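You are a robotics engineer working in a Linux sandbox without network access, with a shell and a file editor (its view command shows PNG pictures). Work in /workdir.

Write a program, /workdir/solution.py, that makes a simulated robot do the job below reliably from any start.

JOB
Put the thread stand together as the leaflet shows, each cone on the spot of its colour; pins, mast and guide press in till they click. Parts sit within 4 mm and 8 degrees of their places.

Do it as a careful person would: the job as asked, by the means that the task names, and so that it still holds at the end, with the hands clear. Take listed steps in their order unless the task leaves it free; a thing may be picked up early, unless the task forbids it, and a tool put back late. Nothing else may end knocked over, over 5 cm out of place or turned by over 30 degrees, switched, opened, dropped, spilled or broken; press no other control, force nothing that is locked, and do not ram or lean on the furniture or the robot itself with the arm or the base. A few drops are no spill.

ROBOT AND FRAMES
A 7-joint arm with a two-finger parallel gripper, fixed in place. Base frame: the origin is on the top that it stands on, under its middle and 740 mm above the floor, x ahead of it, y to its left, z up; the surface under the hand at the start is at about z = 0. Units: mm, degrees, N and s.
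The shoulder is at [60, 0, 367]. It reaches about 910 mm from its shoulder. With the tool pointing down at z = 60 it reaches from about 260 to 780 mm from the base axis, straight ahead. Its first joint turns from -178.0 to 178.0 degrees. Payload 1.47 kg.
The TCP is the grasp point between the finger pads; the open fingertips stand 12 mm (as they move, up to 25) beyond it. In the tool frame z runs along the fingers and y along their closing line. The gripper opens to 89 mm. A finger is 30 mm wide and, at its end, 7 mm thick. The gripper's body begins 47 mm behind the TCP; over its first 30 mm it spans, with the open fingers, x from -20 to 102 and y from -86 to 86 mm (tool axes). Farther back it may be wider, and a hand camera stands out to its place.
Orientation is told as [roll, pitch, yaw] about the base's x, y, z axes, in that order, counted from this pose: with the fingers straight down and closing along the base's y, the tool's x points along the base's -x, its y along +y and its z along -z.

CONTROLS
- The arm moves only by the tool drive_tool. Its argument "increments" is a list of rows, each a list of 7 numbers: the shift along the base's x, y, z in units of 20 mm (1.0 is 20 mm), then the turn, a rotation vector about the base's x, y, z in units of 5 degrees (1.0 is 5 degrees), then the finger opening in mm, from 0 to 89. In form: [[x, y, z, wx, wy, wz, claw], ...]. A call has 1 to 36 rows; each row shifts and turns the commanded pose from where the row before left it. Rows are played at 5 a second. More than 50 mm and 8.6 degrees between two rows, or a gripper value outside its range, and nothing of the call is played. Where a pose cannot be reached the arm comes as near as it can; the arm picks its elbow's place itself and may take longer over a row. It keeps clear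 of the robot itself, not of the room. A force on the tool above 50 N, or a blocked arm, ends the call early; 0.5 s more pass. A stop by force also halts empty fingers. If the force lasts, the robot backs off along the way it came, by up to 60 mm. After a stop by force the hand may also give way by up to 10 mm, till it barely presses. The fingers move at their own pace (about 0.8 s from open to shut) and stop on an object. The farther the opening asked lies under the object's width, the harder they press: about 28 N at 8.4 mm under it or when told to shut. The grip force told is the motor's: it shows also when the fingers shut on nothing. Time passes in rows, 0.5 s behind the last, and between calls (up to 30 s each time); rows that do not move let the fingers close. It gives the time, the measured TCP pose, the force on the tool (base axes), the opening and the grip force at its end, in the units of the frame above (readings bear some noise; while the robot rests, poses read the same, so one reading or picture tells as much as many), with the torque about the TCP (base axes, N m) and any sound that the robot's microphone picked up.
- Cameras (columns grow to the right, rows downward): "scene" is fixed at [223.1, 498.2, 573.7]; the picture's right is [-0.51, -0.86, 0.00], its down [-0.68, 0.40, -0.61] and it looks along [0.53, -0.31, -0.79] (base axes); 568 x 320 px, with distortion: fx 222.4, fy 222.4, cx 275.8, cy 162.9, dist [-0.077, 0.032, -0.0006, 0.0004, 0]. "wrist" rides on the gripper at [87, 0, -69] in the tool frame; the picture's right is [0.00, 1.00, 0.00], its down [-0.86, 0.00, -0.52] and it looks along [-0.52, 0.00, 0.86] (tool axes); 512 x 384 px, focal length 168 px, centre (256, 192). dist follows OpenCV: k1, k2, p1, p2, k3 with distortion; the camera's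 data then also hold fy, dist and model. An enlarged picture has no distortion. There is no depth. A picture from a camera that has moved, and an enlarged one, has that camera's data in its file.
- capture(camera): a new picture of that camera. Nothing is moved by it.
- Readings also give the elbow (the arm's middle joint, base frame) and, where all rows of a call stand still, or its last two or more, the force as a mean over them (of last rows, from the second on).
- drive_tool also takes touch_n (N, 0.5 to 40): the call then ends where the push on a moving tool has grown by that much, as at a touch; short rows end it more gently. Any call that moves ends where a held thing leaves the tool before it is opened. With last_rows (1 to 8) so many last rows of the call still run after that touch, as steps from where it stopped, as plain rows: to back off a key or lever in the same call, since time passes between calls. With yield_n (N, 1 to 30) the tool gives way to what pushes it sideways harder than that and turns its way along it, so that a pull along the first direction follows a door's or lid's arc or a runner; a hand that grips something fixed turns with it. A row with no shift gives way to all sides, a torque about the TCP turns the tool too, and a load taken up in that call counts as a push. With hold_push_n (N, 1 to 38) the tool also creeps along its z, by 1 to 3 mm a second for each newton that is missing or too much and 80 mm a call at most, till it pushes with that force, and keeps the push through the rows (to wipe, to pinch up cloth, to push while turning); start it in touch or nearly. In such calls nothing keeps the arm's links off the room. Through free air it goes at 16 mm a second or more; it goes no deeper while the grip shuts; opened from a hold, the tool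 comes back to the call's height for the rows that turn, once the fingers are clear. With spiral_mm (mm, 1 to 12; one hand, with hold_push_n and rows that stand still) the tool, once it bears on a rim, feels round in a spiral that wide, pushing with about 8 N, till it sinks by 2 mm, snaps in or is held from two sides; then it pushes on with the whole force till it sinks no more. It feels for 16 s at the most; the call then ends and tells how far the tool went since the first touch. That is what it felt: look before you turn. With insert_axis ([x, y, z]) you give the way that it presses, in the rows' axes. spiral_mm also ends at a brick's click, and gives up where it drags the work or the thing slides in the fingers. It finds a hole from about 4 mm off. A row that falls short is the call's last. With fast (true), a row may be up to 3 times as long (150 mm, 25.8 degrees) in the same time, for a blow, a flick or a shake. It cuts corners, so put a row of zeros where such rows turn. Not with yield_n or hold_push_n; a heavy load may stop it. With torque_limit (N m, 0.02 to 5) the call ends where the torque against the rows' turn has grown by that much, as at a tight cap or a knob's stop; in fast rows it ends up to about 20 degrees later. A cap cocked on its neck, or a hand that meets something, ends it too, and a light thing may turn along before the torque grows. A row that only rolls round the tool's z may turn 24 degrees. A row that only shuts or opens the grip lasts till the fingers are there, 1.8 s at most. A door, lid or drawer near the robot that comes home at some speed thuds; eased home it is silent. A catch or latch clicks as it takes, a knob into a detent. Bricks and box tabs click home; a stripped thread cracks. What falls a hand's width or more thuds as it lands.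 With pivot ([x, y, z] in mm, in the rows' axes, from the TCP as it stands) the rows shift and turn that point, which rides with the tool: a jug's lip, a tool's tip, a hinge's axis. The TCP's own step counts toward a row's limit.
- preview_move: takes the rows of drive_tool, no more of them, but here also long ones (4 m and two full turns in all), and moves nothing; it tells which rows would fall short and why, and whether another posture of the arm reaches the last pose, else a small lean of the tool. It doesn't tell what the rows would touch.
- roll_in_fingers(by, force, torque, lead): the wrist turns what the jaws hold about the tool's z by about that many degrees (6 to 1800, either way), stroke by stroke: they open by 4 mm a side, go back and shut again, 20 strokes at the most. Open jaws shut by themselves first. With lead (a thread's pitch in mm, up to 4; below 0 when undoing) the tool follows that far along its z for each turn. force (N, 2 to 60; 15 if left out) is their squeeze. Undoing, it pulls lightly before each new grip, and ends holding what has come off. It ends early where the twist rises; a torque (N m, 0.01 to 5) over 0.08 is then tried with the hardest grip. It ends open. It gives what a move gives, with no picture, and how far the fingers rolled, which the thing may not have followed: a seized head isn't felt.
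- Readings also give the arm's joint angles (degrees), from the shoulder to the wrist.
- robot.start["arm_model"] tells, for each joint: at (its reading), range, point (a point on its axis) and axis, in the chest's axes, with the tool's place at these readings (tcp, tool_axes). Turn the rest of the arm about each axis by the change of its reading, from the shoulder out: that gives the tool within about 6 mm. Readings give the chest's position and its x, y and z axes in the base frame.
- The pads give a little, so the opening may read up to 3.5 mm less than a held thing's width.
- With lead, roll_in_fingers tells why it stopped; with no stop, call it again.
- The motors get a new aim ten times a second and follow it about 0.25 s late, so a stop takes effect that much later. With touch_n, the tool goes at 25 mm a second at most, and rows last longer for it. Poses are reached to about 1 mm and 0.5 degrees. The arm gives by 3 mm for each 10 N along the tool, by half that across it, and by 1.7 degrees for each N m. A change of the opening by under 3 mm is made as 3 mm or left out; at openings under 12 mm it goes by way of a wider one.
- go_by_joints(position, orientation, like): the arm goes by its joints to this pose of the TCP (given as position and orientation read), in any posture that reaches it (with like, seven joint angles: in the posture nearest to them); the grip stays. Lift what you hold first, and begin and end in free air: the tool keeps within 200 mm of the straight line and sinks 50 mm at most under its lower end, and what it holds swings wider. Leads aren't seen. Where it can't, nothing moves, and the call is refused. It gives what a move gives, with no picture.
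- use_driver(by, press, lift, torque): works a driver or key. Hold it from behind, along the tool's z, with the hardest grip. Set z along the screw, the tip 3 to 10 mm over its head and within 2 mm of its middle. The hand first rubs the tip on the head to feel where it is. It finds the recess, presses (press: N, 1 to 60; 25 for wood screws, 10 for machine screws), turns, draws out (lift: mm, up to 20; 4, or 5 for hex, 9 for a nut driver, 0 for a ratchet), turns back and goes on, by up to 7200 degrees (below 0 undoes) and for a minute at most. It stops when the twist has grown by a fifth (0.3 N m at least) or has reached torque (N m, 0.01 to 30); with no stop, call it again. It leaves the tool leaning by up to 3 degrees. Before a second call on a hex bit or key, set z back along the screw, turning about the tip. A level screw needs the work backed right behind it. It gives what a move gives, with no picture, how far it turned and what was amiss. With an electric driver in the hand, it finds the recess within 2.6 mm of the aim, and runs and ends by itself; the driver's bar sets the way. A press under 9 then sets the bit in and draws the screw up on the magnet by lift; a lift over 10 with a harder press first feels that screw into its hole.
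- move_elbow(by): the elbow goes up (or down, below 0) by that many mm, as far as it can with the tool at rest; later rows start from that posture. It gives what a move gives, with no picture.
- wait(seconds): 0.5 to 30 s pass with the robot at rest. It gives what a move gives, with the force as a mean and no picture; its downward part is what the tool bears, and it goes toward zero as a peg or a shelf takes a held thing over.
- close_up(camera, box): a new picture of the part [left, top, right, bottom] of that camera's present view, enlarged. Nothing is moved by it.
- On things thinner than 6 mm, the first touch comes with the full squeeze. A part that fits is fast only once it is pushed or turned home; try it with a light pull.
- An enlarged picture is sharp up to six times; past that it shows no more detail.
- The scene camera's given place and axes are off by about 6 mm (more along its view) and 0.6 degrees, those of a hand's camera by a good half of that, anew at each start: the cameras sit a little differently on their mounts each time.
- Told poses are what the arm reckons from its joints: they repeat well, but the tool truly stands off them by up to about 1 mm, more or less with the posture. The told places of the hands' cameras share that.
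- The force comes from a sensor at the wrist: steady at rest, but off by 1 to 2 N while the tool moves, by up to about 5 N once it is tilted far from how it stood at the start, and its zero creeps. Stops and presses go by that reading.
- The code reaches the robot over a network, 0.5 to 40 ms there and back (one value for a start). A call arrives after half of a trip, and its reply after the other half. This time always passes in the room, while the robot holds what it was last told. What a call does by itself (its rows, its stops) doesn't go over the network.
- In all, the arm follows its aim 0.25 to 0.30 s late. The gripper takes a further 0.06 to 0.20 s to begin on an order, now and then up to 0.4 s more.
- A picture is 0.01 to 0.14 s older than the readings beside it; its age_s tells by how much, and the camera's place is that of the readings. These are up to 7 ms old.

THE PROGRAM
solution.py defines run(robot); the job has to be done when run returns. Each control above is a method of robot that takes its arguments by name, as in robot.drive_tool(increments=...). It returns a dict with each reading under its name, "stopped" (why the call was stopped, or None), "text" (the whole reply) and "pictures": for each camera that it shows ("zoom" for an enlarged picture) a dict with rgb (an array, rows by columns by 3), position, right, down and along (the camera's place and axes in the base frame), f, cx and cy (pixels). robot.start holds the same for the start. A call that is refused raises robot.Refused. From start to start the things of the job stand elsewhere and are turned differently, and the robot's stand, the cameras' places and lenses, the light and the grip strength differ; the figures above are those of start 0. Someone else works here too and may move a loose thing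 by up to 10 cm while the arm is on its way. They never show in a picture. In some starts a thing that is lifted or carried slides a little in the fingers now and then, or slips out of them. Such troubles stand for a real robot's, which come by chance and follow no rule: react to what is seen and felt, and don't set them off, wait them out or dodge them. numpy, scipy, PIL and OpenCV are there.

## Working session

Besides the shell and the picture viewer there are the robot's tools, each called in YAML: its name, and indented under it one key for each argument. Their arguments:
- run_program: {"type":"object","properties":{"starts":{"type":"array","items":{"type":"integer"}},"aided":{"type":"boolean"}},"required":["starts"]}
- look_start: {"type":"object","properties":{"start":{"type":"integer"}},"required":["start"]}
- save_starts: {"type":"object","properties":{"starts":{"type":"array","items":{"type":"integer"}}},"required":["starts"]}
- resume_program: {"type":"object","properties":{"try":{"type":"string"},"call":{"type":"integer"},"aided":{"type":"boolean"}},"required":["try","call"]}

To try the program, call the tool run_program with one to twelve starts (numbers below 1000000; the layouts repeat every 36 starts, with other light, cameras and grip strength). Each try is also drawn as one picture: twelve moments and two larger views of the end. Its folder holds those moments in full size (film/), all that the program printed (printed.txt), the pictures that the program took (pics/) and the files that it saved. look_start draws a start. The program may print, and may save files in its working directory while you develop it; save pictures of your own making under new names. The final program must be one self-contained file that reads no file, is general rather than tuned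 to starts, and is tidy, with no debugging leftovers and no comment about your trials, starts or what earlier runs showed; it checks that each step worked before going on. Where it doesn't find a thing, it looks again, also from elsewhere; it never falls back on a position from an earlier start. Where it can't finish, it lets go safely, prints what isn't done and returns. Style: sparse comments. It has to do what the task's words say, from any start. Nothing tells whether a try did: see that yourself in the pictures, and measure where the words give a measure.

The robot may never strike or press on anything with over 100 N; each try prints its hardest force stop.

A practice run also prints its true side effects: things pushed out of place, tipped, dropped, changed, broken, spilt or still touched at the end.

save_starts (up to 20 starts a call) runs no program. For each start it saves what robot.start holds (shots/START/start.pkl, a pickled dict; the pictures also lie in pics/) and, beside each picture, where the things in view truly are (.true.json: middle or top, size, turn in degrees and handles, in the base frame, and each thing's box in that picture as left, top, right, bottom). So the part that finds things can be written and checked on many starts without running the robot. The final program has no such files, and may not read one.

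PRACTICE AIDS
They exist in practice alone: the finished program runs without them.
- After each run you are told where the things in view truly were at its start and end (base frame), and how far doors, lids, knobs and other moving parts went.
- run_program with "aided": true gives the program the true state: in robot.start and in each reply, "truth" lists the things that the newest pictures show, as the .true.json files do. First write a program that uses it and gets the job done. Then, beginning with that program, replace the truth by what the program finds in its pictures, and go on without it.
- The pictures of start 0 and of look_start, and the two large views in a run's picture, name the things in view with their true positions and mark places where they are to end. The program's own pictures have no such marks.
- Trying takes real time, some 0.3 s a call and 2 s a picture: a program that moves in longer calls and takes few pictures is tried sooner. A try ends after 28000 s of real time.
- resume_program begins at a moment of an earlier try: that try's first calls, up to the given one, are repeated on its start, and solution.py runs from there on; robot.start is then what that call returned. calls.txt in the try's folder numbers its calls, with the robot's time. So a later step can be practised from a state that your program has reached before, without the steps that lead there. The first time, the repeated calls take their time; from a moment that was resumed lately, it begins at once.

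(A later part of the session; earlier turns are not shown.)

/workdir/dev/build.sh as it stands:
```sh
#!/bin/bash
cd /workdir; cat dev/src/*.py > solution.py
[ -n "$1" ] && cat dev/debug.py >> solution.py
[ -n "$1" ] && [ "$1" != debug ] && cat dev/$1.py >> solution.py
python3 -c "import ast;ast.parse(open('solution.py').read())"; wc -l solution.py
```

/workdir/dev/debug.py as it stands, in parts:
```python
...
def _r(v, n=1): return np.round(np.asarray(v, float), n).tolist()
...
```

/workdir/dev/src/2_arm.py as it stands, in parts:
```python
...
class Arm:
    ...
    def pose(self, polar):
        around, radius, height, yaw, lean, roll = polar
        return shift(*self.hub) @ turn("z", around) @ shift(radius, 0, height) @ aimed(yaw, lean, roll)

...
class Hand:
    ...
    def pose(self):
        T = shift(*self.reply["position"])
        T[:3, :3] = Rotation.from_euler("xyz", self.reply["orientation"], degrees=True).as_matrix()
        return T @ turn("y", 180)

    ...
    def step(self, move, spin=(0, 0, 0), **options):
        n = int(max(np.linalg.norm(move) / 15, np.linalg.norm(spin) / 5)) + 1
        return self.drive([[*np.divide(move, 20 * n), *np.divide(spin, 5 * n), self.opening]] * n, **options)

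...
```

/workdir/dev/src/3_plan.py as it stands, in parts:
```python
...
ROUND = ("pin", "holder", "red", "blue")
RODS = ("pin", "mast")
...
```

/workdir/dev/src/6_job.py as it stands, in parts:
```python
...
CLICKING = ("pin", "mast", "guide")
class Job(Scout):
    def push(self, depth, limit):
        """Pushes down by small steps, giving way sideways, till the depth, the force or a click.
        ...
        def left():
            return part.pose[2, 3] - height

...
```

```bash
cd /workdir; cat dev/src/6_job.py; cat dev/debug.py
```

```text
# ---------------------------------------------------------------- getting about and looking

# Rounds of a search: radius, height, yaw against the bearing, and the bearings.
SURVEYS = ((340, 380, 90, np.arange(-112.0, 113, 28)), (470, 340, 90, np.arange(-98.0, 99, 28)))
SURVEY_BOXES = ((110, 0, 322, 159), (110, 90, 322, 249), (300, 0, 512, 159), (300, 90, 512, 249))
WATCHED = ("base", "holder", "red", "blue", "guide")


class Scout:
    """Knows where the things are, and moves the hand among them."""

    def __init__(self, robot):
        self.robot = robot
        self.arm, self.hand = Arm(robot.start), Hand(robot)
        self.mount = np.eye(4)
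        self.things = [Thing("stand", np.eye(4))] + [
            Thing(kind) for kind in ("base", "leaflet", "wall", "red", "blue", "board", "pin", "pin", "mast",
                                     "holder", "holder", "guide")]
        self.base, self.board, leaflet, wall = (self.all(kind)[0] for kind in ("base", "board", "leaflet", "wall"))
        wall.carrier, wall.seat = leaflet, np.eye(4)
        for part, x in zip(self.all("pin") + self.all("mast"), (-60, 0, 60)):
            part.carrier, part.seat = self.board, shift(x, 0, 9)
        self.planner = Planner(self.arm, self.things)
        self.first_views, self.views, self.doubted = {}, [], set()
        self.calibrations = 0

    def all(self, kind):
        return [t for t in self.things if t.kind == kind]

    def riders(self, carrier):
        return [t for t in self.things if t.carrier is carrier]

    def place(self, thing, pose):
        thing.pose = pose
        for rider in self.riders(thing):
            rider.pose = None if pose is None else pose @ rider.seat

    def forget(self, thing):
        if thing.pose is None:
            return
        if thing.carrier is not None:
            thing.hints = [(thing.carrier, thing.seat)]
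        if thing.carrier is self.board:
            self.forget(self.board)
        thing.was, thing.carrier = thing.pose if thing.pose is not None else self.board.was, None
        self.place(thing, None)

    def lost(self):
        return [t for t in self.things if t.pose is None and t.carrier is None]

    def take_posture(self):
        hand, arm = self.hand, self.arm
        hand.follow(line(hand.pose, shift(z=max(0, 400 - hand.pose[2, 3])) @ hand.pose))
        here = arm.polar(hand.pose)
        inward = here.copy()
        inward[1] = np.clip(here[1], 330, 380)
        hand.follow(arm.sweep(here, inward))
        goal = arm.pose([here[0], 340, 410, 90, 0, 0])
        if not hand.change_posture(goal, arm.solve(goal[None])[0][0]):
            raise Setback("the arm cannot take up its working posture")

    def tidy_posture(self):
        """Brings the elbow back up when it has wandered, if there is room for that."""
        hand = self.hand
        joints, spare = self.arm.solve(hand.pose[None])
        now = np.array(hand.reply["joint angles"])
        elbow = self.arm.chain(np.array([now, joints[0]]))[0][:, 3]
        astray = np.linalg.norm(elbow[0] - elbow[1]) > 50 or abs(now[2]) > 45
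        if astray and spare[0] > 3 and self.planner.room(hand.pose[None], hand.opening, self.planner.others())[0] > 45:
            hand.change_posture(hand.pose, joints[0])

    def travel(self, goal, wary=True):
        """Goes to the goal by a free way; when wary, it looks round before it comes down."""
        hand = self.hand
        opening = hand.opening if hand.held is None else hand.width
        legs = self.planner.route(hand.pose, goal, opening, hand.held, hand.hold)
        if legs is None or not hand.possible(np.concatenate(legs)):
            raise NoWay("there is no free way")
        up, across, down = legs
        hand.follow(up)
        hand.follow(across)
        if hand.held is None:
            self.tidy_posture()
        if wary:
            hand.rest()
            if self.audit([self.picture(0, 0, *self.frame_size())]):
                raise Setback("something has been moved")
        hand.follow(down)

    def frame_size(self):
        return np.array(self.robot.start["pictures"]["wrist"]["rgb"].shape[1::-1])

    def picture(self, *box):
        reply = self.robot.close_up(camera="wrist", box=[int(v) for v in box])
        return View(reply["pictures"]["zoom"], self.hand.pose, self.hand.width, self.mount)

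    def look(self, points, margin):
        """An enlarged picture that holds the points with a margin (mm) around them."""
        self.hand.rest()
        camera, size = self.robot.start["pictures"]["wrist"], self.frame_size()
        p = apply(inverse(self.hand.pose @ CAMERA @ self.mount), np.atleast_2d(points))
        depth = np.maximum(p[:, 2:], 20)
        at = (camera["cx"], camera["cy"]) + camera["f"] * p[:, :2] / depth
        low = np.clip((at - camera["f"] * margin / depth).min(0), 0, size)
        high = np.clip((at + camera["f"] * margin / depth).max(0), 0, size)
        span = np.clip(4 * np.ceil(((high - low) * (1, 4 / 3)).max() / 4), 88, size[0]) * np.array([1, 0.75])
        corner = np.clip((low + high - span) // 2, 0, size - span)
        return self.picture(*corner, *(corner + span))

    def look_at(self, thing, margin):
        return self.look(apply(thing.pose, part_skin(thing.kind)), margin)

    def look_round(self, thing, distance, margin):
        """Pictures of the thing from up to three sides."""
        angles = np.array(list(product(range(0, 360, 15), (0, -15, 15, -30, 30, 45))))
        poses = np.array([shift(*thing.middle) @ aimed(*a) @ shift(z=-distance) for a in angles])
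        things = self.planner.others(self.hand.held)
        costs = self.planner.price(poses, self.hand.opening, things) + abs(angles[:, 1]) / 30
        costs += 0.2 * np.maximum(0, 35 - self.planner.room(poses, self.hand.opening, things))
        chosen = []
        while len(chosen) < 3 and np.isfinite(costs.min()):
            best = costs.argmin()
            chosen.append(poses[best])
            costs += 10 * np.maximum(0, 1 - abs(wrap(angles[:, 0] - angles[best, 0])) / 110)
        views = []
        for pose in sorted(chosen, key=lambda pose: -self.arm.polar(pose)[3]):
            with suppress(NoWay):
                self.travel(pose, wary=False)
                views.append(self.look_at(thing, margin))
        return views

    def sight(self, thing, spread, margin=12):
        """Looks at the thing from here and brings its pose up to date."""
        pose, seen = match(thing, [self.look_at(thing, margin)], spread, others=self.planner.others(thing))
        if seen < 0.35:
            thing.missed_at.append(thing.pose)
            raise Lost(thing)
        self.place(thing, pose)

    def audit(self, views):
        """Forgets the loose things that the views should show and don't; True if there are any."""
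        gone = []
        for thing in self.planner.others(self.hand.held, *self.doubted):
            if thing.kind in WATCHED and thing.carrier is None:
                others = self.planner.others(thing)
                shown = [view for view in views_of(thing, views) if view.shows(thing, others)]
                if shown and match(thing, shown, (2, 2, 0, 0, 0, 2), others=others)[1] < 0.3:
                    gone.append(thing)
        for thing in gone:
            self.doubted.add(thing)
            self.forget(thing)
        return bool(gone)

    def survey(self, radius, height, yaw, bearings):
        views = []
        here = self.arm.polar(self.hand.pose)[0]
        for around in sorted(bearings, reverse=bool(here > np.mean(bearings))):
            with suppress(NoWay):
                self.travel(self.arm.pose([around, radius, height, yaw, 15, 0]), wary=False)
                self.hand.rest()
                for box in SURVEY_BOXES:
                    views.append(self.picture(*box))
                    first = self.first_views.setdefault((radius, around, box), views[-1])
                    views[-1].before = None if first is views[-1] else first
        return views

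    def locate(self):
        """Looks for what is lost: near its last place first, then all round, then from elsewhere."""
        rounds = list(SURVEYS)
        last = [bearing(t.was[:3, 3] - self.arm.hub) for t in self.lost() if t.was is not None]
        if last:
            *station, bearings = rounds.pop(0)
            near = abs(bearings - np.clip(last[0], -97, 97)) < 43
            rounds[:0] = (*station, bearings[near]), (*station, bearings[~near])
        views = []
        while self.lost():
            if not rounds:
                raise Unfinished(f"the {NAMES[self.lost()[0].kind]} cannot be found")
            views += self.survey(*rounds.pop(0))
            if not self.calibrations and not self.calibrate_roughly(views):
                continue
            self.audit(views)
            for thing in self.lost():
                self.identify(thing, views)
            self.views = views

    def identify(self, thing, views):
        known, riders = self.planner.others(), self.riders(thing)
        hints = [carrier.pose @ seat for carrier, seat in thing.hints if carrier.pose is not None]
        chart = Chart(views, known)
        for fallen in (False, True) if thing.was is None else (True,):
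            ways = rests(thing.kind, fallen)
            for seen, pose in candidates(thing, chart, ways, riders, hints)[:3]:
                plain = abs(pose[2, 3]) < 0.01
                if seen > 0.3 and not plain:
                    seen, pose = self.examine(thing, pose, ways, hints)
                if seen > (0.35 if riders else 0.5):
                    return self.place(thing, pose)
        if thing is self.board:
            self.place(thing, thing.was)

    def examine(self, thing, pose, ways, hints):
        """Makes out from close by how a fallen part lies."""
        thing.pose = pose
        views, middle = self.look_round(thing, 100 + HEIGHT[thing.kind] / 3, 30), thing.middle
        thing.pose = None
        near = [hint for hint in hints if apart(hint, pose) < 30]
        found = views and candidates(thing, Chart(views, self.planner.others(), middle, (150, 150)), ways, hints=near)
        return found[0] if found else (0.0, pose)

    def calibrate_roughly(self, views):
        self.base.pose = Chart(views, self.planner.others()).peaks(SIGNS["base"], np.eye(4), 1)[0][1]
        if calibrate(self.base, views_of(self.base, views, 20), self.mount) < 0.5:
            self.base.pose, self.mount[:] = None, np.eye(4)
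            return False
        self.calibrations = 1
        return True

    def calibrate_closely(self):
        close, mount = self.look_round(self.base, 130, 15), self.mount.copy()
        calibrate(self.base, views_of(self.base, self.views, 20) + close, self.mount)
        if match(self.base, close, (1, 1, 0, 0, 0, 1))[1] < 0.5:
            self.mount[:] = mount
            raise Lost(self.base)
        self.calibrations = 2
        feet = [apply(t.pose, part_skin(t.kind)) for t in self.things if t.kind not in ("wall", "stand")]
        self.planner.table = ConvexHull(np.vstack([*feet, ring(128, 0)])[:, :2]).equations


# ---------------------------------------------------------------- the job

NAMES = {"pin": "spool pin", "mast": "mast", "holder": "cone holder", "red": "red cone", "blue": "blue cone",
         "guide": "thread guide", "base": "base", "board": "parts board", "leaflet": "leaflet"}
SEAT_Z = {"pin": BASE_TOP - PEG, "mast": BASE_TOP - PEG, "holder": BASE_TOP, "red": 25.8, "blue": 25.8, "guide": 195.2}
CLICKING = ("pin", "mast", "guide")


class Job(Scout):
    def push(self, depth, limit):
        """Pushes down by small steps, giving way sideways, till the depth, the force or a click.

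        Then it eases off. Returns how deep it got.
        """
        hand = self.hand
        hand.rest()
        zero, top, anchor = hand.force, hand.pose[2, 3], hand.pose[:2, 3]
        force, given, stride = np.zeros(3), np.zeros(2), 0.8
        for _ in range(int(depth + 1.2 * limit) + 12):
            here, across = hand.pose[:2, 3], np.hypot(*force[:2])
            side, down = 0.7 * (anchor - here), np.clip((limit - force[2]) / 4, 0.6, 1.4)
            if force[2] > 1.2 and across > max(0.7, 0.12 * force[2]):
                stride = 0.5 * stride if given @ force[:2] < 0 else min(1.3 * stride, 0.9)
                side = given = force[:2] / across * np.clip(0.13 * across, stride, 1.5)
                anchor, down = here, 0.4
            if not hand.step([*np.clip(side, -1.5, 1.5), -down]):
                break
            force = hand.force - zero
            if hand.clicked or force[2] >= limit or top - hand.pose[2, 3] > depth:
                break
        reached, here = top - hand.pose[2, 3], hand.pose[:2, 3]
        for _ in range(8):
            if force[2] < 2.5:
                break
            hand.step([*(0.1 * force[:2] + 0.7 * (here - hand.pose[:2, 3])), min(4.0, 0.33 * force[2])])
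            force = hand.force - zero
        return reached

    def sight_base(self):
        self.sight(self.base, (4, 4, 0, 0, 0, 2))

    def sight_loose(self, part, error):
        self.sight(part, (error, error, 0, 0, 0, 0 if part.kind in ROUND and part.upright else error), 2.5 * error + 5)

    def sight_held(self):
        """Measures how the part has slid or swung in the fingers."""
        hand, part, grasp = self.hand, self.hand.held, self.hand.grasp
        view = self.look_at(part, 12)
        contact = hand.pose @ shift(z=grasp.reach) @ turn("y", -grasp.lean)
        taken = Thing(part.kind, hand.pose @ inverse(grasp.hold))
        loose = 1 if abs(grasp.lean) <= 40 else 2
        spread = (0.6 * loose, 0.35, 7, 0.25 * loose, 1.3 * loose, 0 if part.kind in ROUND else 0.4)
        pose, seen = match(taken, [view], spread, contact, self.planner.others(part))
        if seen > 0.4:
            part.pose, hand.hold = pose, inverse(hand.pose) @ pose

    def holding_pose(self, seat):
        """The tool pose near the present one that brings the held part to the seat."""
        hand = self.hand
        spin = bearing((inverse(seat) @ hand.pose @ hand.hold)[:3, 0])
        if hand.held.kind not in ROUND:
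            spin = 180 * round(spin / 180)
        return seat @ turn("z", spin) @ inverse(hand.hold)

    def plan(self, part, seat):
        """A grasp with which the part can be brought to the seat, or else to a free place on the table."""
        hand, planner = self.hand, self.planner
        for direct in (True, False) if seat is not None else (False,):
            placings = partial(planner.seatings, part, seat=seat) if direct else \
                partial(planner.layings, part, spots=planner.free_spots(part))
            for grasp, above in planner.transfers(part, placings, direct)[:20]:
                pick = part.pose @ grasp.come
                way = planner.route(hand.pose, pick @ shift(z=-STANDOFF), opening_for(part))
                back = way and planner.route(shift(z=LIFT) @ pick, above, LOOSE[part.kind], part, inverse(grasp.hold))
                if back and hand.possible(np.concatenate([*way, line(way[-1][-1], pick), *back])):
                    return grasp
        raise NoWay("there is no way to take it")

    def take(self, part, seat):
        hand = self.hand
        hand.grip(opening_for(part))
        for _ in range(4):
            grasp, planned = self.plan(part, seat), part.pose
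            self.travel(part.pose @ grasp.come @ shift(z=-STANDOFF))
            self.sight_loose(part, 6)
            if apart(planned, part.pose) < 7 and np.linalg.norm(step_between(planned, part.pose)[1]) < 6:
                break
        for back in (STANDOFF / 2, 0):
            if not hand.feel(part.pose @ grasp.come @ shift(z=-back), 5, 5):
                hand.feel(hand.pose @ shift(z=-30), 20, 5)
                raise Lost(part)
            if back:
                self.sight_loose(part, 2)
        hand.settle(part.pose @ grasp.come)
        hand.grip(0)
        low, high = WIDTH[part.kind]
        if not low < hand.width < high:
            hand.grip(opening_for(part))
            hand.feel(hand.pose @ shift(z=-STANDOFF), 8, 5)
            raise Lost(part)
        part.hints = [(part.carrier, part.seat)] if part.carrier is not None else []
        part.carrier, part.fast = None, False
        hand.held, hand.hold, hand.grasp = part, inverse(grasp.hold), grasp
        way_out = part.pose[:3, 2] if part.upright else np.array([0, 0, 1])
        hand.feel(shift(*LIFT * way_out) @ hand.pose, 20, 5)

    def carry(self, poses, costs, above):
        """Brings the held part above the best of the places that can be reached; None if there is none."""
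        yaw = self.arm.polar(self.hand.pose)[3]
        costs = costs + [abs(self.arm.polar(pose)[3] - yaw) / 400 for pose in poses]
        for i in np.argsort(costs)[:min(12, np.isfinite(costs).sum())]:
            with suppress(NoWay):
                self.travel(shift(z=above) @ poses[i])
                return poses[i]

    def set_down(self):
        """Leaves the held part on a free place of the table."""
        hand, planner, part = self.hand, self.planner, self.hand.held
        goal = self.carry(*planner.layings(part, inverse(hand.hold), planner.free_spots(part)))
        if goal is None:
            raise NoWay("there is no place to set it down")
        hand.feel(shift(z=-2) @ goal, 3, 3)
        self.release()
        part.hints = []
        self.forget(part)

    def put(self, offset):
        """Lowers the held part on the seat under it."""
        hand, part = self.hand, self.hand.held
        stroke = STROKE[part.kind]
        for gap in (8, 5):
            self.sight_base()
            self.sight_held()
            goal = self.holding_pose(self.base.pose @ offset)
            if not hand.feel(shift(z=stroke + gap) @ goal):
                hand.feel(shift(z=20) @ hand.pose, 20, 5)
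                raise Setback("something is in the way")
        for across in ((0, 0), (2, 0), (-2, 0), (0, 2), (0, -2), (4, 0), (-4, 0)):
            aim = turn("z", bearing(goal[:3, 1]) + 90)[:3, :2] @ across
            hand.settle(shift(*aim[:2], stroke + 4) @ goal, hand.hold[:3, 3])
            if self.lower(part, offset[2, 3]):
                part.carrier, part.seat, part.fast = self.base, offset, hand.clicked
                return
            hand.feel(shift(z=stroke + 4) @ goal, 10)
            self.sight_held()
            goal = self.holding_pose(self.base.pose @ offset)
        hand.feel(shift(z=20) @ hand.pose, 20, 5)
        raise Setback("it does not go on")

    def lower(self, part, height):
        """Feels the part into the mouth of its seat and on to the end; False if it sticks on the way."""
        hand, stroke = self.hand, STROKE[part.kind]

        def left():
            return part.pose[2, 3] - height

        hand.clicked, gap = False, left() - stroke
        if self.push(gap + 7, 9) < gap + (1.5 if part.kind in CLICKING else 3.5):
            return False
        for _ in range(5):
            if left() < 15 or hand.feel(shift(z=5 - left()) @ hand.pose, 3, 3):
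                break
            self.push(8, 12)
        if not hand.clicked:
            self.push(left() + 5, 22 if part.kind in CLICKING else 8)
        return hand.clicked or left() < (6.5 if part.kind in CLICKING else 3)

    def release(self):
        hand, part = self.hand, self.hand.held
        hand.held = None
        hand.grip(max(LOOSE[part.kind], hand.width + 12))
        hand.feel(hand.pose @ shift(z=-STANDOFF), 6, 5)

    def press(self, part):
        """Presses on the part's top with the shut fingertips till it clicks."""
        hand = self.hand
        top = apply(part.pose, (0, 0, HEIGHT[part.kind]))
        angles = np.array(list(product(range(0, 360, 10), (0, -6, 6, -12))))
        poses = np.array([shift(*top) @ aimed(*a) @ shift(z=-fingertip(0)) for a in angles])
        costs = self.planner.price(poses, 0, self.planner.others(part), shift(z=40) @ poses) + abs(angles[:, 1]) / 2
        costs += [np.linalg.norm(step_between(hand.pose, pose)[1]) / 150 for pose in poses]
        if not np.isfinite(costs.min()):
            raise NoWay("there is no room to press on it")
        goal = inverse(part.pose) @ poses[costs.argmin()]
        self.travel(shift(z=40) @ part.pose @ goal)
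        self.sight_base()
        hand.grip(0)
        hand.feel(shift(z=8) @ part.pose @ goal)
        hand.settle(shift(z=8) @ part.pose @ goal, (0, 0, 25))
        hand.clicked = False
        self.push(12, 48)
        part.fast = hand.clicked
        hand.feel(shift(z=40) @ part.pose @ goal, 10)
        hand.grip(LOOSE[part.kind])
        if not part.fast:
            raise Lost(part)

    def sits(self, part, pose, offset, high=3.5):
        """Whether the part, at that pose, is on the seat."""
        there = inverse(self.base.pose @ offset) @ pose
        askew = part.kind not in ROUND and abs(there[0, 0]) < np.cos(np.radians(7))
        return np.hypot(*there[:2, 3]) < 3.5 and -4 < there[2, 3] < high and there[2, 2] > np.cos(np.radians(4)) and not askew

    def inspect(self, part):
        self.sight_base()
        spread = (0.7, 0.7, 4, 0.7, 0.7, 0 if part.kind in ROUND else 2)
        pose, seen = match(part, [self.look_at(part, 10)], spread, part.pose, self.planner.others(part))
        if seen < 0.3 or not self.sits(part, pose, part.seat):
            raise Lost(part)

    def install(self, part, offset):
        hand, seat = self.hand, self.base.pose @ offset
        if hand.held not in (None, part):
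            self.set_down()
            raise Setback("another part had to be set down")
        found_on_seat = hand.held is None and part.carrier is None and \
            self.sits(part, part.pose, offset, 7 if part.kind in CLICKING else 3.5)
        if found_on_seat:
            part.carrier, part.seat, part.pose = self.base, offset, seat
            if part.fast or part.kind not in CLICKING:
                return
        if part.carrier is not self.base:
            if hand.held is None:
                self.take(part, seat)
            part.hints.append((self.base, offset))
            if not hand.grasp.firm or self.carry(*self.planner.seatings(part, inverse(hand.hold), seat)) is None:
                self.set_down()
                raise Setback("it had to be set down")
            self.put(offset)
            self.release()
            self.place(self.base, self.base.pose)
        if part.kind in CLICKING and not part.fast:
            self.press(part)
        self.inspect(part)

    def accomplish(self, part, x):
        self.doubted.clear()
        for _ in range(12):
            try:
                self.locate()
                if self.calibrations < 2:
                    self.calibrate_closely()
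                return self.install(part, shift(x, 0, SEAT_Z[part.kind]))
            except Lost as lost:
                self.forget(lost.args[0])
                reason = f"the {NAMES[lost.args[0].kind]} is not where it should be"
            except Setback as setback:
                reason = str(setback)
        raise Unfinished(reason)

    def let_go(self):
        with suppress(Setback):
            if self.hand.held is not None:
                self.set_down()
        if self.hand.held is not None:
            with suppress(Setback):
                self.hand.feel(shift(z=-self.hand.pose[2, 3]) @ self.hand.pose, 3, 5)
                self.release()

    def run(self):
        steps = [*zip(self.all("pin"), SPOT_X.values()), (self.all("mast")[0], 0),
                 *zip(self.all("holder"), SPOT_X.values()),
                 *[(self.all(colour)[0], x) for colour, x in SPOT_X.items()], (self.all("guide")[0], 0)]
        try:
            self.take_posture()
            while steps:
                self.accomplish(*steps[0])
                steps.pop(0)
        except (Unfinished, Setback, self.robot.Refused) as trouble:
            self.let_go()
            print(f"Stopped: {trouble}. Not put on: {', '.join(NAMES[part.kind] for part, _ in steps)}.")
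        else:
            print("The thread stand is together.")
        self.hand.feel(shift(z=60) @ self.hand.pose, 10, 5)


def run(robot):
    Job(robot).run()


# ======== development aids (not part of the final program)
import pickle as _pk, traceback as _tb
_F = open('log.txt', 'w')
_REC = []
_KIND = {'thread stand base': 'base', 'cone holder': 'holder', 'red thread cone': 'red', 'blue thread cone': 'blue', 'spool pin': 'pin', 'stand mast': 'mast', 'thread guide': 'guide', 'leaflet': 'leaflet', 'parts board': 'board'}
def log(*a): print(*a, file=_F, flush=True)
def _r(v, n=1): return np.round(np.asarray(v, float), n).tolist()
class _Spy:
    def __init__(s, robot): s._r = robot; s.start = robot.start; s.Refused = robot.Refused; s.truth = robot.start.get('truth', []); s.n = 0; s.last = None
    def __getattr__(s, name):
        def call(**k):
            s.n += 1
            r = getattr(s._r, name)(**k)
            if 'truth' in r: s.truth = r['truth']
            if name == 'close_up': s.last = r['pictures']['zoom']
            x = [l for l in r['text'].split('\n') if l.startswith(('heard', 'out of', 'would fall', 'stopped'))]
            if 'position' in r and name != 'wait':
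                log('   #%d' % s.n, name[:5], len(k.get('increments', [])), r['position'], 'F', r['ft_force'], 'w', r['width'], r['grasp_force'], ' '.join(l[:70] for l in x))
            elif x: log('   #%d' % s.n, name[:5], ' '.join(l[:170] for l in x))
            return r
        return call
def _true(job, thing):
    c = [t for t in job.robot.truth if _KIND.get(t['name']) == thing.kind]
    return min(c, key=lambda t: np.linalg.norm(np.array(t['centre']) - thing.middle)) if c and thing.pose is not None else None
_pic0 = Job.picture
def _picture(self, *box):
    v = _pic0(self, *box)
    p = dict(self.robot.last); p['rgb'] = cv2.imencode('.png', p['rgb'])[1]
    v.index = len(_REC)
    _REC.append(dict(n=self.robot.n, pic=p, tool=v.tool, opening=v.opening, mount=self.mount.copy(), truth=self.robot.truth, things=[(t.kind, None if t.pose is None else t.pose.copy()) for t in self.things], calls=[]))
    return v
Job.picture = _picture
_match0 = match
def match(thing, views, spread, frame=None, others=(), whole=False):
    pose, seen = _match0(thing, views, spread, frame, others, whole)
    if views and _JOB:
        _REC[views[-1].index]['calls'].append(dict(kind=thing.kind, start=thing.pose.copy(), spread=spread, frame=frame, pose=pose, seen=seen, views=[v.index for v in views], others=[(t.kind, t.pose.copy()) for t in others]))
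        got = Thing(thing.kind, pose); t = _true(_JOB[0], got); mv, sp = step_between(thing.pose, pose)
        log(' fit' if tuple(spread) != (2, 2, 0, 0, 0, 2) else ' aud', 'v%d' % views[-1].index, 'n%d' % len(views), thing.kind, 'seen %.2f' % seen, 'at', _r(got.middle), 'tilt %.0f' % np.degrees(np.arccos(np.clip(pose[2, 2], -1, 1))), 'moved', _r(mv), _r(sp), *(('err', _r(got.middle - t['centre']), 'tilt', t['tilt'], 'dyaw', _r((bearing(pose[:3, 0]) - t['yaw'] + 90) % 180 - 90) if thing.kind not in ROUND else '') if t else ()))
    return pose, seen
_JOB = []
def _trace(name):
    f = getattr(Job, name)
    def g(self, *a, **k):
        log('>', name, *[x.kind if isinstance(x, Thing) else x for x in a if not isinstance(x, (np.ndarray, list))], 'call', self.robot.n)
        try: r = f(self, *a, **k)
        except (Setback, Unfinished) as e:
            log('! ', name, type(e).__name__, *[x.kind if isinstance(x, Thing) else x for x in e.args]); raise
        if name in ('push', 'lower', 'calibrate_roughly'): log('<', name, r)
        if name == 'plan': log('< plan', r.height, r.spin, r.lean, _r(r.reach), r.firm)
        return r
    setattr(Job, name, g)
for _n in ('install', 'plan', 'take', 'put', 'push', 'lower', 'press', 'release', 'calibrate_roughly', 'calibrate_closely', 'survey', 'identify', 'examine', 'set_down', 'inspect', 'forget', 'shove', 'make_room'):
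    if hasattr(Job, _n): _trace(_n)
def run(robot):
    job = Job(_Spy(robot)); _JOB.append(job)
    try: job.run()
    except Exception: log(_tb.format_exc()); print(_tb.format_exc()[-600:])
    log('mount', _r(job.mount[:3, 3], 2), _r(Rotation.from_matrix(job.mount[:3, :3]).as_rotvec(degrees=True), 2))
    _pk.dump(_REC, open('rec.pkl', 'wb'))
```

```bash
cd /workdir; ls runs | tail -12; cat dev/sum.sh; cat dev/hist.py | head -30; grep -n "> push\|< push\|> install" runs/014_start9/log.txt | head -70
```

```text
011_start33
011_start7
011_start8
011_start9
012_start13
012_start14
013_start13
013_start14
014_start33
014_start6
014_start8
014_start9
#!/bin/bash
# brief of runs: troubles
for d in /workdir/runs/$1*; do echo "== $(basename $d) $(grep -c snap $d/log.txt) snaps: $(grep -v '^$' $d/printed.txt | head -2 | cut -c1-110 | tr '\n' ' ')"
grep -E '^!  (install|calib)|^> (forget|set_down|shove|make_room|press)|lower False|thud|left the tool|its limit' $d/log.txt | grep -v "^   #.*touch" | cut -c1-130 | head -${2:-8}; done
exec(open('/workdir/dev/off.py').read())
# history of the truth of seated parts, relative to the base
for run in sys.argv[2:]:
  for d in sorted(glob.glob('/workdir/runs/%s*'%run)):
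    rec=pickle.load(open(d+'/rec.pkl','rb')); H={}; B=None
    for r in rec:
        for t in r['truth']:
            if KIND.get(t['name'])=='base': B=t
        for t in r['truth']:
            k=KIND.get(t['name'])
            if k in sys.argv[1].split(',') and B:
                p=apply(inverse(shift(*B['centre'][:2])@turn('z',B['yaw'])),t['centre']); x=round(p[0]/64)*64
                if abs(x)<70 and abs(p[0]-x)<9 and abs(p[1])<9 and p[2]<{'pin':58,'mast':112,'holder':47,'guide':208}.get(k,79):
                    e='%.0f°%.1f'%(t['tilt'],np.hypot(p[0]-x,p[1])); L=H.setdefault((k[:3],x),[])
                    if not L or L[-1][1]!=e: L.append((r['n'],e))
    print(d.split('/')[-1],' | '.join('%s%d '%k+' '.join('%d:%s'%a for a in v[-4:]) for k,v in H.items()))
60:> install pin call 86
97:> push 10.863593474132774 9 call 122
112:< push 10.899999999999991
113:> push 10.563933554265265 22 call 137
127:< push 4.6000000000000085
135:> install pin call 157
171:> push 10.545807507129812 9 call 191
187:< push 10.900000000000006
188:> push 10.145807507129806 22 call 207
201:< push 4.699999999999989
209:> install mast call 226
245:> push 10.6922710488674 9 call 261
254:< push 11.100000000000023
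255:> push 10.09231022563863 22 call 270
268:< push 5.699999999999989
276:> install holder call 289
313:> push 11.421018884088596 9 call 323
323:< push 12.699999999999989
325:> push 8.9210188840886 8 call 334
336:< push 4.0
344:> install holder call 351
373:> push 11.00428785053954 9 call 384
383:< push 12.300000000000011
385:> push 8 12 call 395
392:< push 8.099999999999994
394:> push 9.089015745935601 8 call 403
403:< push 4.5
411:> install red call 418
445:> push 10.808210468960567 9 call 453
454:< push 11.0
456:> push 11.103370044012461 8 call 463
469:< push 5.0
477:> install blue call 482
507:> push 10.493523913002278 9 call 514
516:< push 11.099999999999994
518:> push 9.493523913002274 8 call 524
529:< push 3.700000000000003
537:> install guide call 541
569:> push 10.799014732969198 9 call 577
579:< push 11.0
580:> push 14.299014732969198 22 call 587
611:< push 8.300000000000011
```

```bash
cd /workdir; sed -n 445,476p runs/014_start9/log.txt | cut -c1-150; echo; sed -n 113,134p runs/014_start9/log.txt | cut -c1-150;  sed -n 580,625p runs/014_start9/log.txt | cut -c1-150
```

```text
> push 10.808210468960567 9 call 453
   #455 drive 1 [395.0, -200.2, 187.7] F [0.0, 0.1, -1.0] w 43.6 27.4 
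   #456 drive 1 [395.2, -200.2, 186.6] F [0.1, 0.2, -1.0] w 43.6 27.7 
   #457 drive 1 [394.9, -200.2, 185.2] F [0.0, 0.3, -1.1] w 43.6 27.4 
   #458 drive 1 [394.9, -201.2, 184.0] F [0.4, 0.5, -0.8] w 43.6 27.2 
   #459 drive 1 [395.1, -200.1, 182.5] F [0.2, 0.3, -0.9] w 43.6 27.8 
   #460 drive 1 [394.0, -200.3, 181.0] F [0.1, 0.2, -1.2] w 43.6 27.9 
   #461 drive 1 [395.0, -200.4, 179.8] F [0.2, 0.4, -1.2] w 43.6 27.4 
   #462 drive 1 [395.0, -200.3, 178.4] F [0.0, 0.3, -1.1] w 43.6 27.1 
< push 11.0
   #463 drive 23 [394.6, -200.6, 113.2] F [0.0, 0.1, -1.1] w 43.6 27.4 
> push 11.103370044012461 8 call 463
   #465 drive 1 [394.8, -200.7, 111.7] F [0.1, -0.2, -1.0] w 43.6 27.8 
   #466 drive 1 [395.0, -200.8, 110.0] F [-0.1, -0.1, -1.4] w 43.6 27.8 
   #467 drive 1 [394.9, -200.8, 108.7] F [0.0, 0.0, -1.2] w 43.6 27.8 
   #468 drive 1 [395.0, -200.9, 108.1] F [-0.1, 0.3, 0.1] w 43.6 27.7 
   #469 drive 1 [395.1, -200.6, 107.9] F [-1.1, -0.1, 4.3] w 43.6 28.0 
   #470 drive 1 [394.9, -200.6, 107.8] F [-0.4, 0.3, 4.2] w 43.6 28.0 
   #471 drive 1 [394.9, -200.9, 107.8] F [-1.2, 1.3, 6.8] w 43.6 27.9 
   #472 drive 1 [394.6, -200.7, 107.7] F [0.2, 1.1, 5.8] w 43.6 27.7 
   #473 drive 1 [394.9, -200.3, 107.8] F [-1.2, -0.7, 6.1] w 43.6 27.4 
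   #474 drive 1 [394.7, -200.2, 107.8] F [-0.6, -0.2, 7.4] w 43.6 28.3 
   #475 drive 1 [393.5, -199.2, 108.0] F [1.3, -0.7, 2.2] w 43.6 28.2 
   #476 drive 1 [393.0, -198.8, 108.1] F [0.6, 0.1, 1.1] w 43.6 27.8 
< push 5.0
< lower True
> release call 476
   #477 drive 2 [393.3, -199.2, 107.5] F [0.2, 0.3, -0.1] w 58.0 0.1 
   #478 drive 14 [394.7, -210.9, 170.8] F [-0.2, 0.1, -0.3] w 58.0 0.0 
> inspect red call 478
 fit v97 n1 base seen 0.97 at [437.7, -150.1, 21.2] tilt 0 moved [0.1, -0.2, 0.0] [0.0, 0.0, 0.0] err [-0.3, -0.1, 10.2] tilt 0 dyaw -0.2
 fit v98 n1 red seen 0.86 at [392.4, -196.7, 76.0] tilt 0 moved [-1.9, 0.5, 0.2] [-0.3, -0.4, -0.0] err [0.4, 0.3, -0.0] tilt 0 dyaw 

> push 10.563933554265265 22 call 137
   #139 drive 1 [394.5, -197.2, 85.3] F [1.2, -1.4, 4.6] w 10.1 27.6 
   #140 drive 1 [394.5, -197.2, 85.2] F [0.5, -1.1, 7.2] w 10.1 27.4 
   #141 drive 1 [394.2, -197.2, 84.5] F [-0.3, -1.0, 8.7] w 10.1 28.4 
   #142 drive 1 [393.9, -197.0, 84.4] F [0.9, -1.9, 8.8] w 10.1 27.7 
   #143 drive 1 [393.7, -196.8, 84.4] F [2.3, -2.3, 7.5] w 10.1 27.8 
   #144 drive 1 [393.9, -196.9, 84.3] F [1.3, -1.0, 8.7] w 10.1 28.0 
   #145 drive 1 [393.9, -196.9, 84.3] F [1.3, -1.1, 8.8] w 10.1 27.7 
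   #146 drive 1 [394.2, -197.1, 83.4] F [0.3, -0.9, 12.0] w 10.1 27.7 
   #147 drive 1 [393.9, -196.9, 83.3] F [1.9, -2.1, 10.8] w 10.1 27.8 
   #148 drive 1 [394.0, -197.2, 81.9] F [0.4, -1.3, 11.2] w 10.1 27.3 
   #149 drive 1 [393.8, -196.8, 81.2] F [1.4, -1.8, 11.2] w 10.1 27.9 
   #150 drive 1 [393.5, -197.1, 80.8] F [1.5, -0.5, 11.1] w 10.1 27.7 heard: snap
   #151 drive 1 [393.5, -197.1, 80.7] F [3.4, -1.3, 4.4] w 10.1 28.1 
< push 4.6000000000000085
< lower True
> release call 151
   #152 drive 2 [393.3, -197.0, 80.7] F [-0.7, -0.5, -0.5] w 23.8 0.1 
   #153 drive 16 [390.4, -196.1, 142.3] F [-0.5, -0.6, -0.4] w 23.8 0.1 
> inspect pin call 153
 fit v47 n1 base seen 0.99 at [437.8, -149.9, 21.2] tilt 0 moved [0.0, 0.2, 0.0] [0.0, 0.0, -0.0] err [-0.2, 0.1, 10.2] tilt 0 dyaw -0.3
 fit v48 n1 pin seen 0.45 at [394.2, -197.7, 54.1] tilt 0 moved [-0.4, -0.6, -2.1] [-0.2, -0.4, -0.0] err [0.2, -0.7, -1.9] tilt 2 dyaw 
> push 14.299014732969198 22 call 587
   #589 drive 1 [437.7, -150.4, 233.4] F [-0.7, 0.5, -0.2] w 25.9 27.8 
   #590 drive 1 [437.8, -150.4, 232.3] F [-0.3, -0.1, -0.3] w 25.9 27.8 
   #591 drive 1 [437.7, -150.3, 229.8] F [-0.5, -0.5, 0.0] w 25.9 28.1 
   #592 drive 1 [438.3, -149.9, 228.5] F [-1.3, -0.3, -0.5] w 25.9 27.8 
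   #593 drive 1 [437.9, -150.6, 228.2] F [-2.0, 2.0, 1.3] w 25.9 28.0 
   #594 drive 1 [437.9, -150.5, 228.1] F [-1.5, 0.5, 2.2] w 25.9 27.9 
   #595 drive 1 [437.4, -149.9, 227.9] F [0.2, -1.2, 1.7] w 25.9 27.7 
   #596 drive 1 [437.5, -149.9, 227.8] F [0.2, -1.3, 2.4] w 25.9 28.6 
   #597 drive 1 [437.9, -150.2, 227.8] F [-0.8, 0.5, 4.9] w 25.9 27.8 
   #598 drive 1 [437.7, -150.2, 227.8] F [0.4, -0.4, 4.3] w 25.9 27.8 
   #599 drive 1 [437.6, -150.2, 227.8] F [0.0, -0.4, 4.5] w 25.9 27.9 
   #600 drive 1 [438.0, -150.3, 227.7] F [-3.3, 0.2, 9.3] w 25.9 28.2 
   #601 drive 1 [437.9, -150.3, 227.7] F [-1.6, 0.4, 8.8] w 25.9 28.2 
   #602 drive 1 [437.9, -150.3, 227.7] F [-1.3, 0.4, 8.6] w 25.9 27.7 
   #603 drive 1 [437.9, -150.3, 227.7] F [-2.2, 0.8, 10.8] w 25.9 27.5 
   #604 drive 1 [438.0, -150.1, 227.7] F [-1.8, -0.5, 10.3] w 25.9 28.1 
   #605 drive 1 [438.1, -150.0, 227.7] F [-1.7, -0.4, 10.3] w 25.9 27.7 
   #606 drive 1 [438.0, -150.1, 227.7] F [-1.0, 1.1, 11.7] w 25.9 28.4 
   #607 drive 1 [438.0, -149.9, 227.7] F [-0.6, -0.2, 11.4] w 25.9 28.0 
   #608 drive 1 [438.1, -150.0, 227.6] F [-2.4, 0.1, 15.7] w 25.9 28.2 
   #609 drive 1 [438.1, -150.0, 227.6] F [-2.3, 0.1, 15.5] w 25.9 27.9 
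   #610 drive 1 [438.0, -150.0, 227.6] F [-1.5, 0.5, 16.8] w 25.9 27.8 
   #611 drive 1 [438.1, -150.0, 227.5] F [-2.4, 1.2, 18.8] w 25.9 27.9 
   #612 drive 1 [438.1, -149.8, 227.5] F [-2.0, -0.4, 18.5] w 25.9 27.5 
   #613 drive 1 [438.1, -149.8, 227.4] F [-2.9, -0.2, 20.3] w 25.9 28.0 
   #614 drive 1 [437.9, -149.8, 227.3] F [-1.0, 0.0, 19.6] w 25.9 28.5 
   #615 drive 1 [437.5, -150.1, 226.5] F [-2.0, 0.0, 20.6] w 25.9 27.5 heard: snap
   #616 drive 1 [437.2, -150.0, 226.5] F [2.6, -1.8, 11.3] w 25.9 27.7 
   #617 drive 1 [437.0, -149.9, 226.5] F [4.8, -1.8, 3.7] w 25.9 28.1 
   #618 drive 1 [437.2, -149.9, 226.5] F [3.7, -2.4, 2.1] w 25.9 28.2 
< push 8.300000000000011
< lower True
> release call 618
   #619 drive 2 [437.3, -150.0, 226.5] F [-0.2, -0.4, 0.3] w 42.5 0.0 
   #620 drive 14 [434.8, -149.1, 289.2] F [-0.2, -0.4, -0.2] w 42.5 0.0 
> inspect guide call 620
 fit v117 n1 base seen 1.00 at [437.9, -150.3, 21.2] tilt 0 moved [0.1, -0.2, 0.0] [0.0, 0.0, 0.0] err [-0.1, -0.3, 10.2] tilt 0 dyaw -0.3
 fit v118 n1 guide seen 0.81 at [438.0, -150.0, 206.9] tilt 0 moved [0.2, 0.3, 0.7] [-0.1, 0.1, -0.1] err [0.0, 0.0, 0.9] tilt 0 dyaw -0.4
   #625 drive 12 [434.9, -148.6, 349.4] F [-0.1, -0.3, -0.4] w 42.5 0.0 
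mount [-2.61, 1.11, 1.36] [0.28, -0.07, 0.15]
```

```bash
cd /workdir; ls runs/014_start9; sed -n 585,620p runs/014_start9/calls.txt | cut -c1-170 | head -12
```

```text
calls.txt
film
film.png
log.txt
pics
printed.txt
rec.pkl
solution.py
585 561.7 s drive_tool
586 562.5 s drive_tool
587 563.2 s drive_tool
588 564.2 s wait
589 564.9 s drive_tool
590 565.7 s drive_tool
591 566.4 s drive_tool
592 567.1 s drive_tool
593 567.9 s drive_tool
594 568.6 s drive_tool
595 569.3 s drive_tool
596 570.1 s drive_tool
```

```bash
cd /workdir; python3 - <<'E'
import re
p='dev/src/6_job.py'; s=open(p).read()
a=s.index("        zero, top, anchor = hand.force"); b=s.index("    def sight_base")
s=s[:a]+'''        zero, start = hand.force, hand.pose[:3, 3]
        force, sent, given, stride, anchor = np.zeros(3), np.zeros(3), np.zeros(2), 0.8, start[:2]
        for _ in range(int(depth + 1.2 * limit) + 12):
            here, across = hand.pose[:2, 3], np.hypot(*force[:2])
            side, down = 0.7 * (anchor - here), np.clip((limit - force[2]) / 4, 0.6, 1.4)
            if force[2] > 1.2 and across > max(0.7, 0.12 * force[2]):
                stride = 0.5 * stride if given @ force[:2] < 0 else min(1.3 * stride, 0.9)
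                side = given = force[:2] / across * np.clip(0.13 * across, stride, 1.5)
                anchor, down = here, 0.4
            move = np.append(np.clip(side, -1.5, 1.5), -down)
            if not hand.step(move):
                return start[2] - hand.pose[2, 3]
            force, sent = hand.force - zero, sent + move
            if hand.clicked or force[2] >= limit or start[2] - hand.pose[2, 3] > depth:
                break
        moved = hand.pose[:3, 3] - start
        if np.linalg.norm(force) > 2:
            hand.step(moved - sent)
        return -moved[2]

'''+s[b:]
s=s.replace("Then it eases off. Returns how deep it got.","Then it takes back what the arm has only bent by. Returns how deep it got.")
s=s.replace("self.push(left() + 5, 22 if part.kind in CLICKING else 8)","self.push(left() + 5, 25 if part.kind in CLICKING else 5)")
s=s.replace("there[2, 2] > np.cos(np.radians(4)) and not askew","there[2, 2] > np.cos(np.radians(6)) and not askew")
s=s.replace("        spread = (0.7, 0.7, 4, 0.7, 0.7, 0 if part.kind in ROUND else 2)\n","        slack, lean = (0.5, 2.0) if part.kind in RODS else (1.5, 0.7)\n        spread = (slack, slack, 4, lean, lean, 0 if part.kind in ROUND else 2)\n")
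s=s.replace("if seen > (0.35 if riders else 0.5):","if seen > (0.5 if plain and not riders else 0.4):")
open(p,'w').write(s)
p='dev/debug.py'; s=open(p).read()
s=s.replace("name[:5], len(k.get('increments', [])), r['position']","name[:5], len(k.get('increments', [])) if len(k.get('increments', [])) != 1 else _r(np.array(k['increments'][0][:3]) * 20), r['position']")
open(p,'w').write(s)
E
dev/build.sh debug
```

```text
1648 solution.py
```

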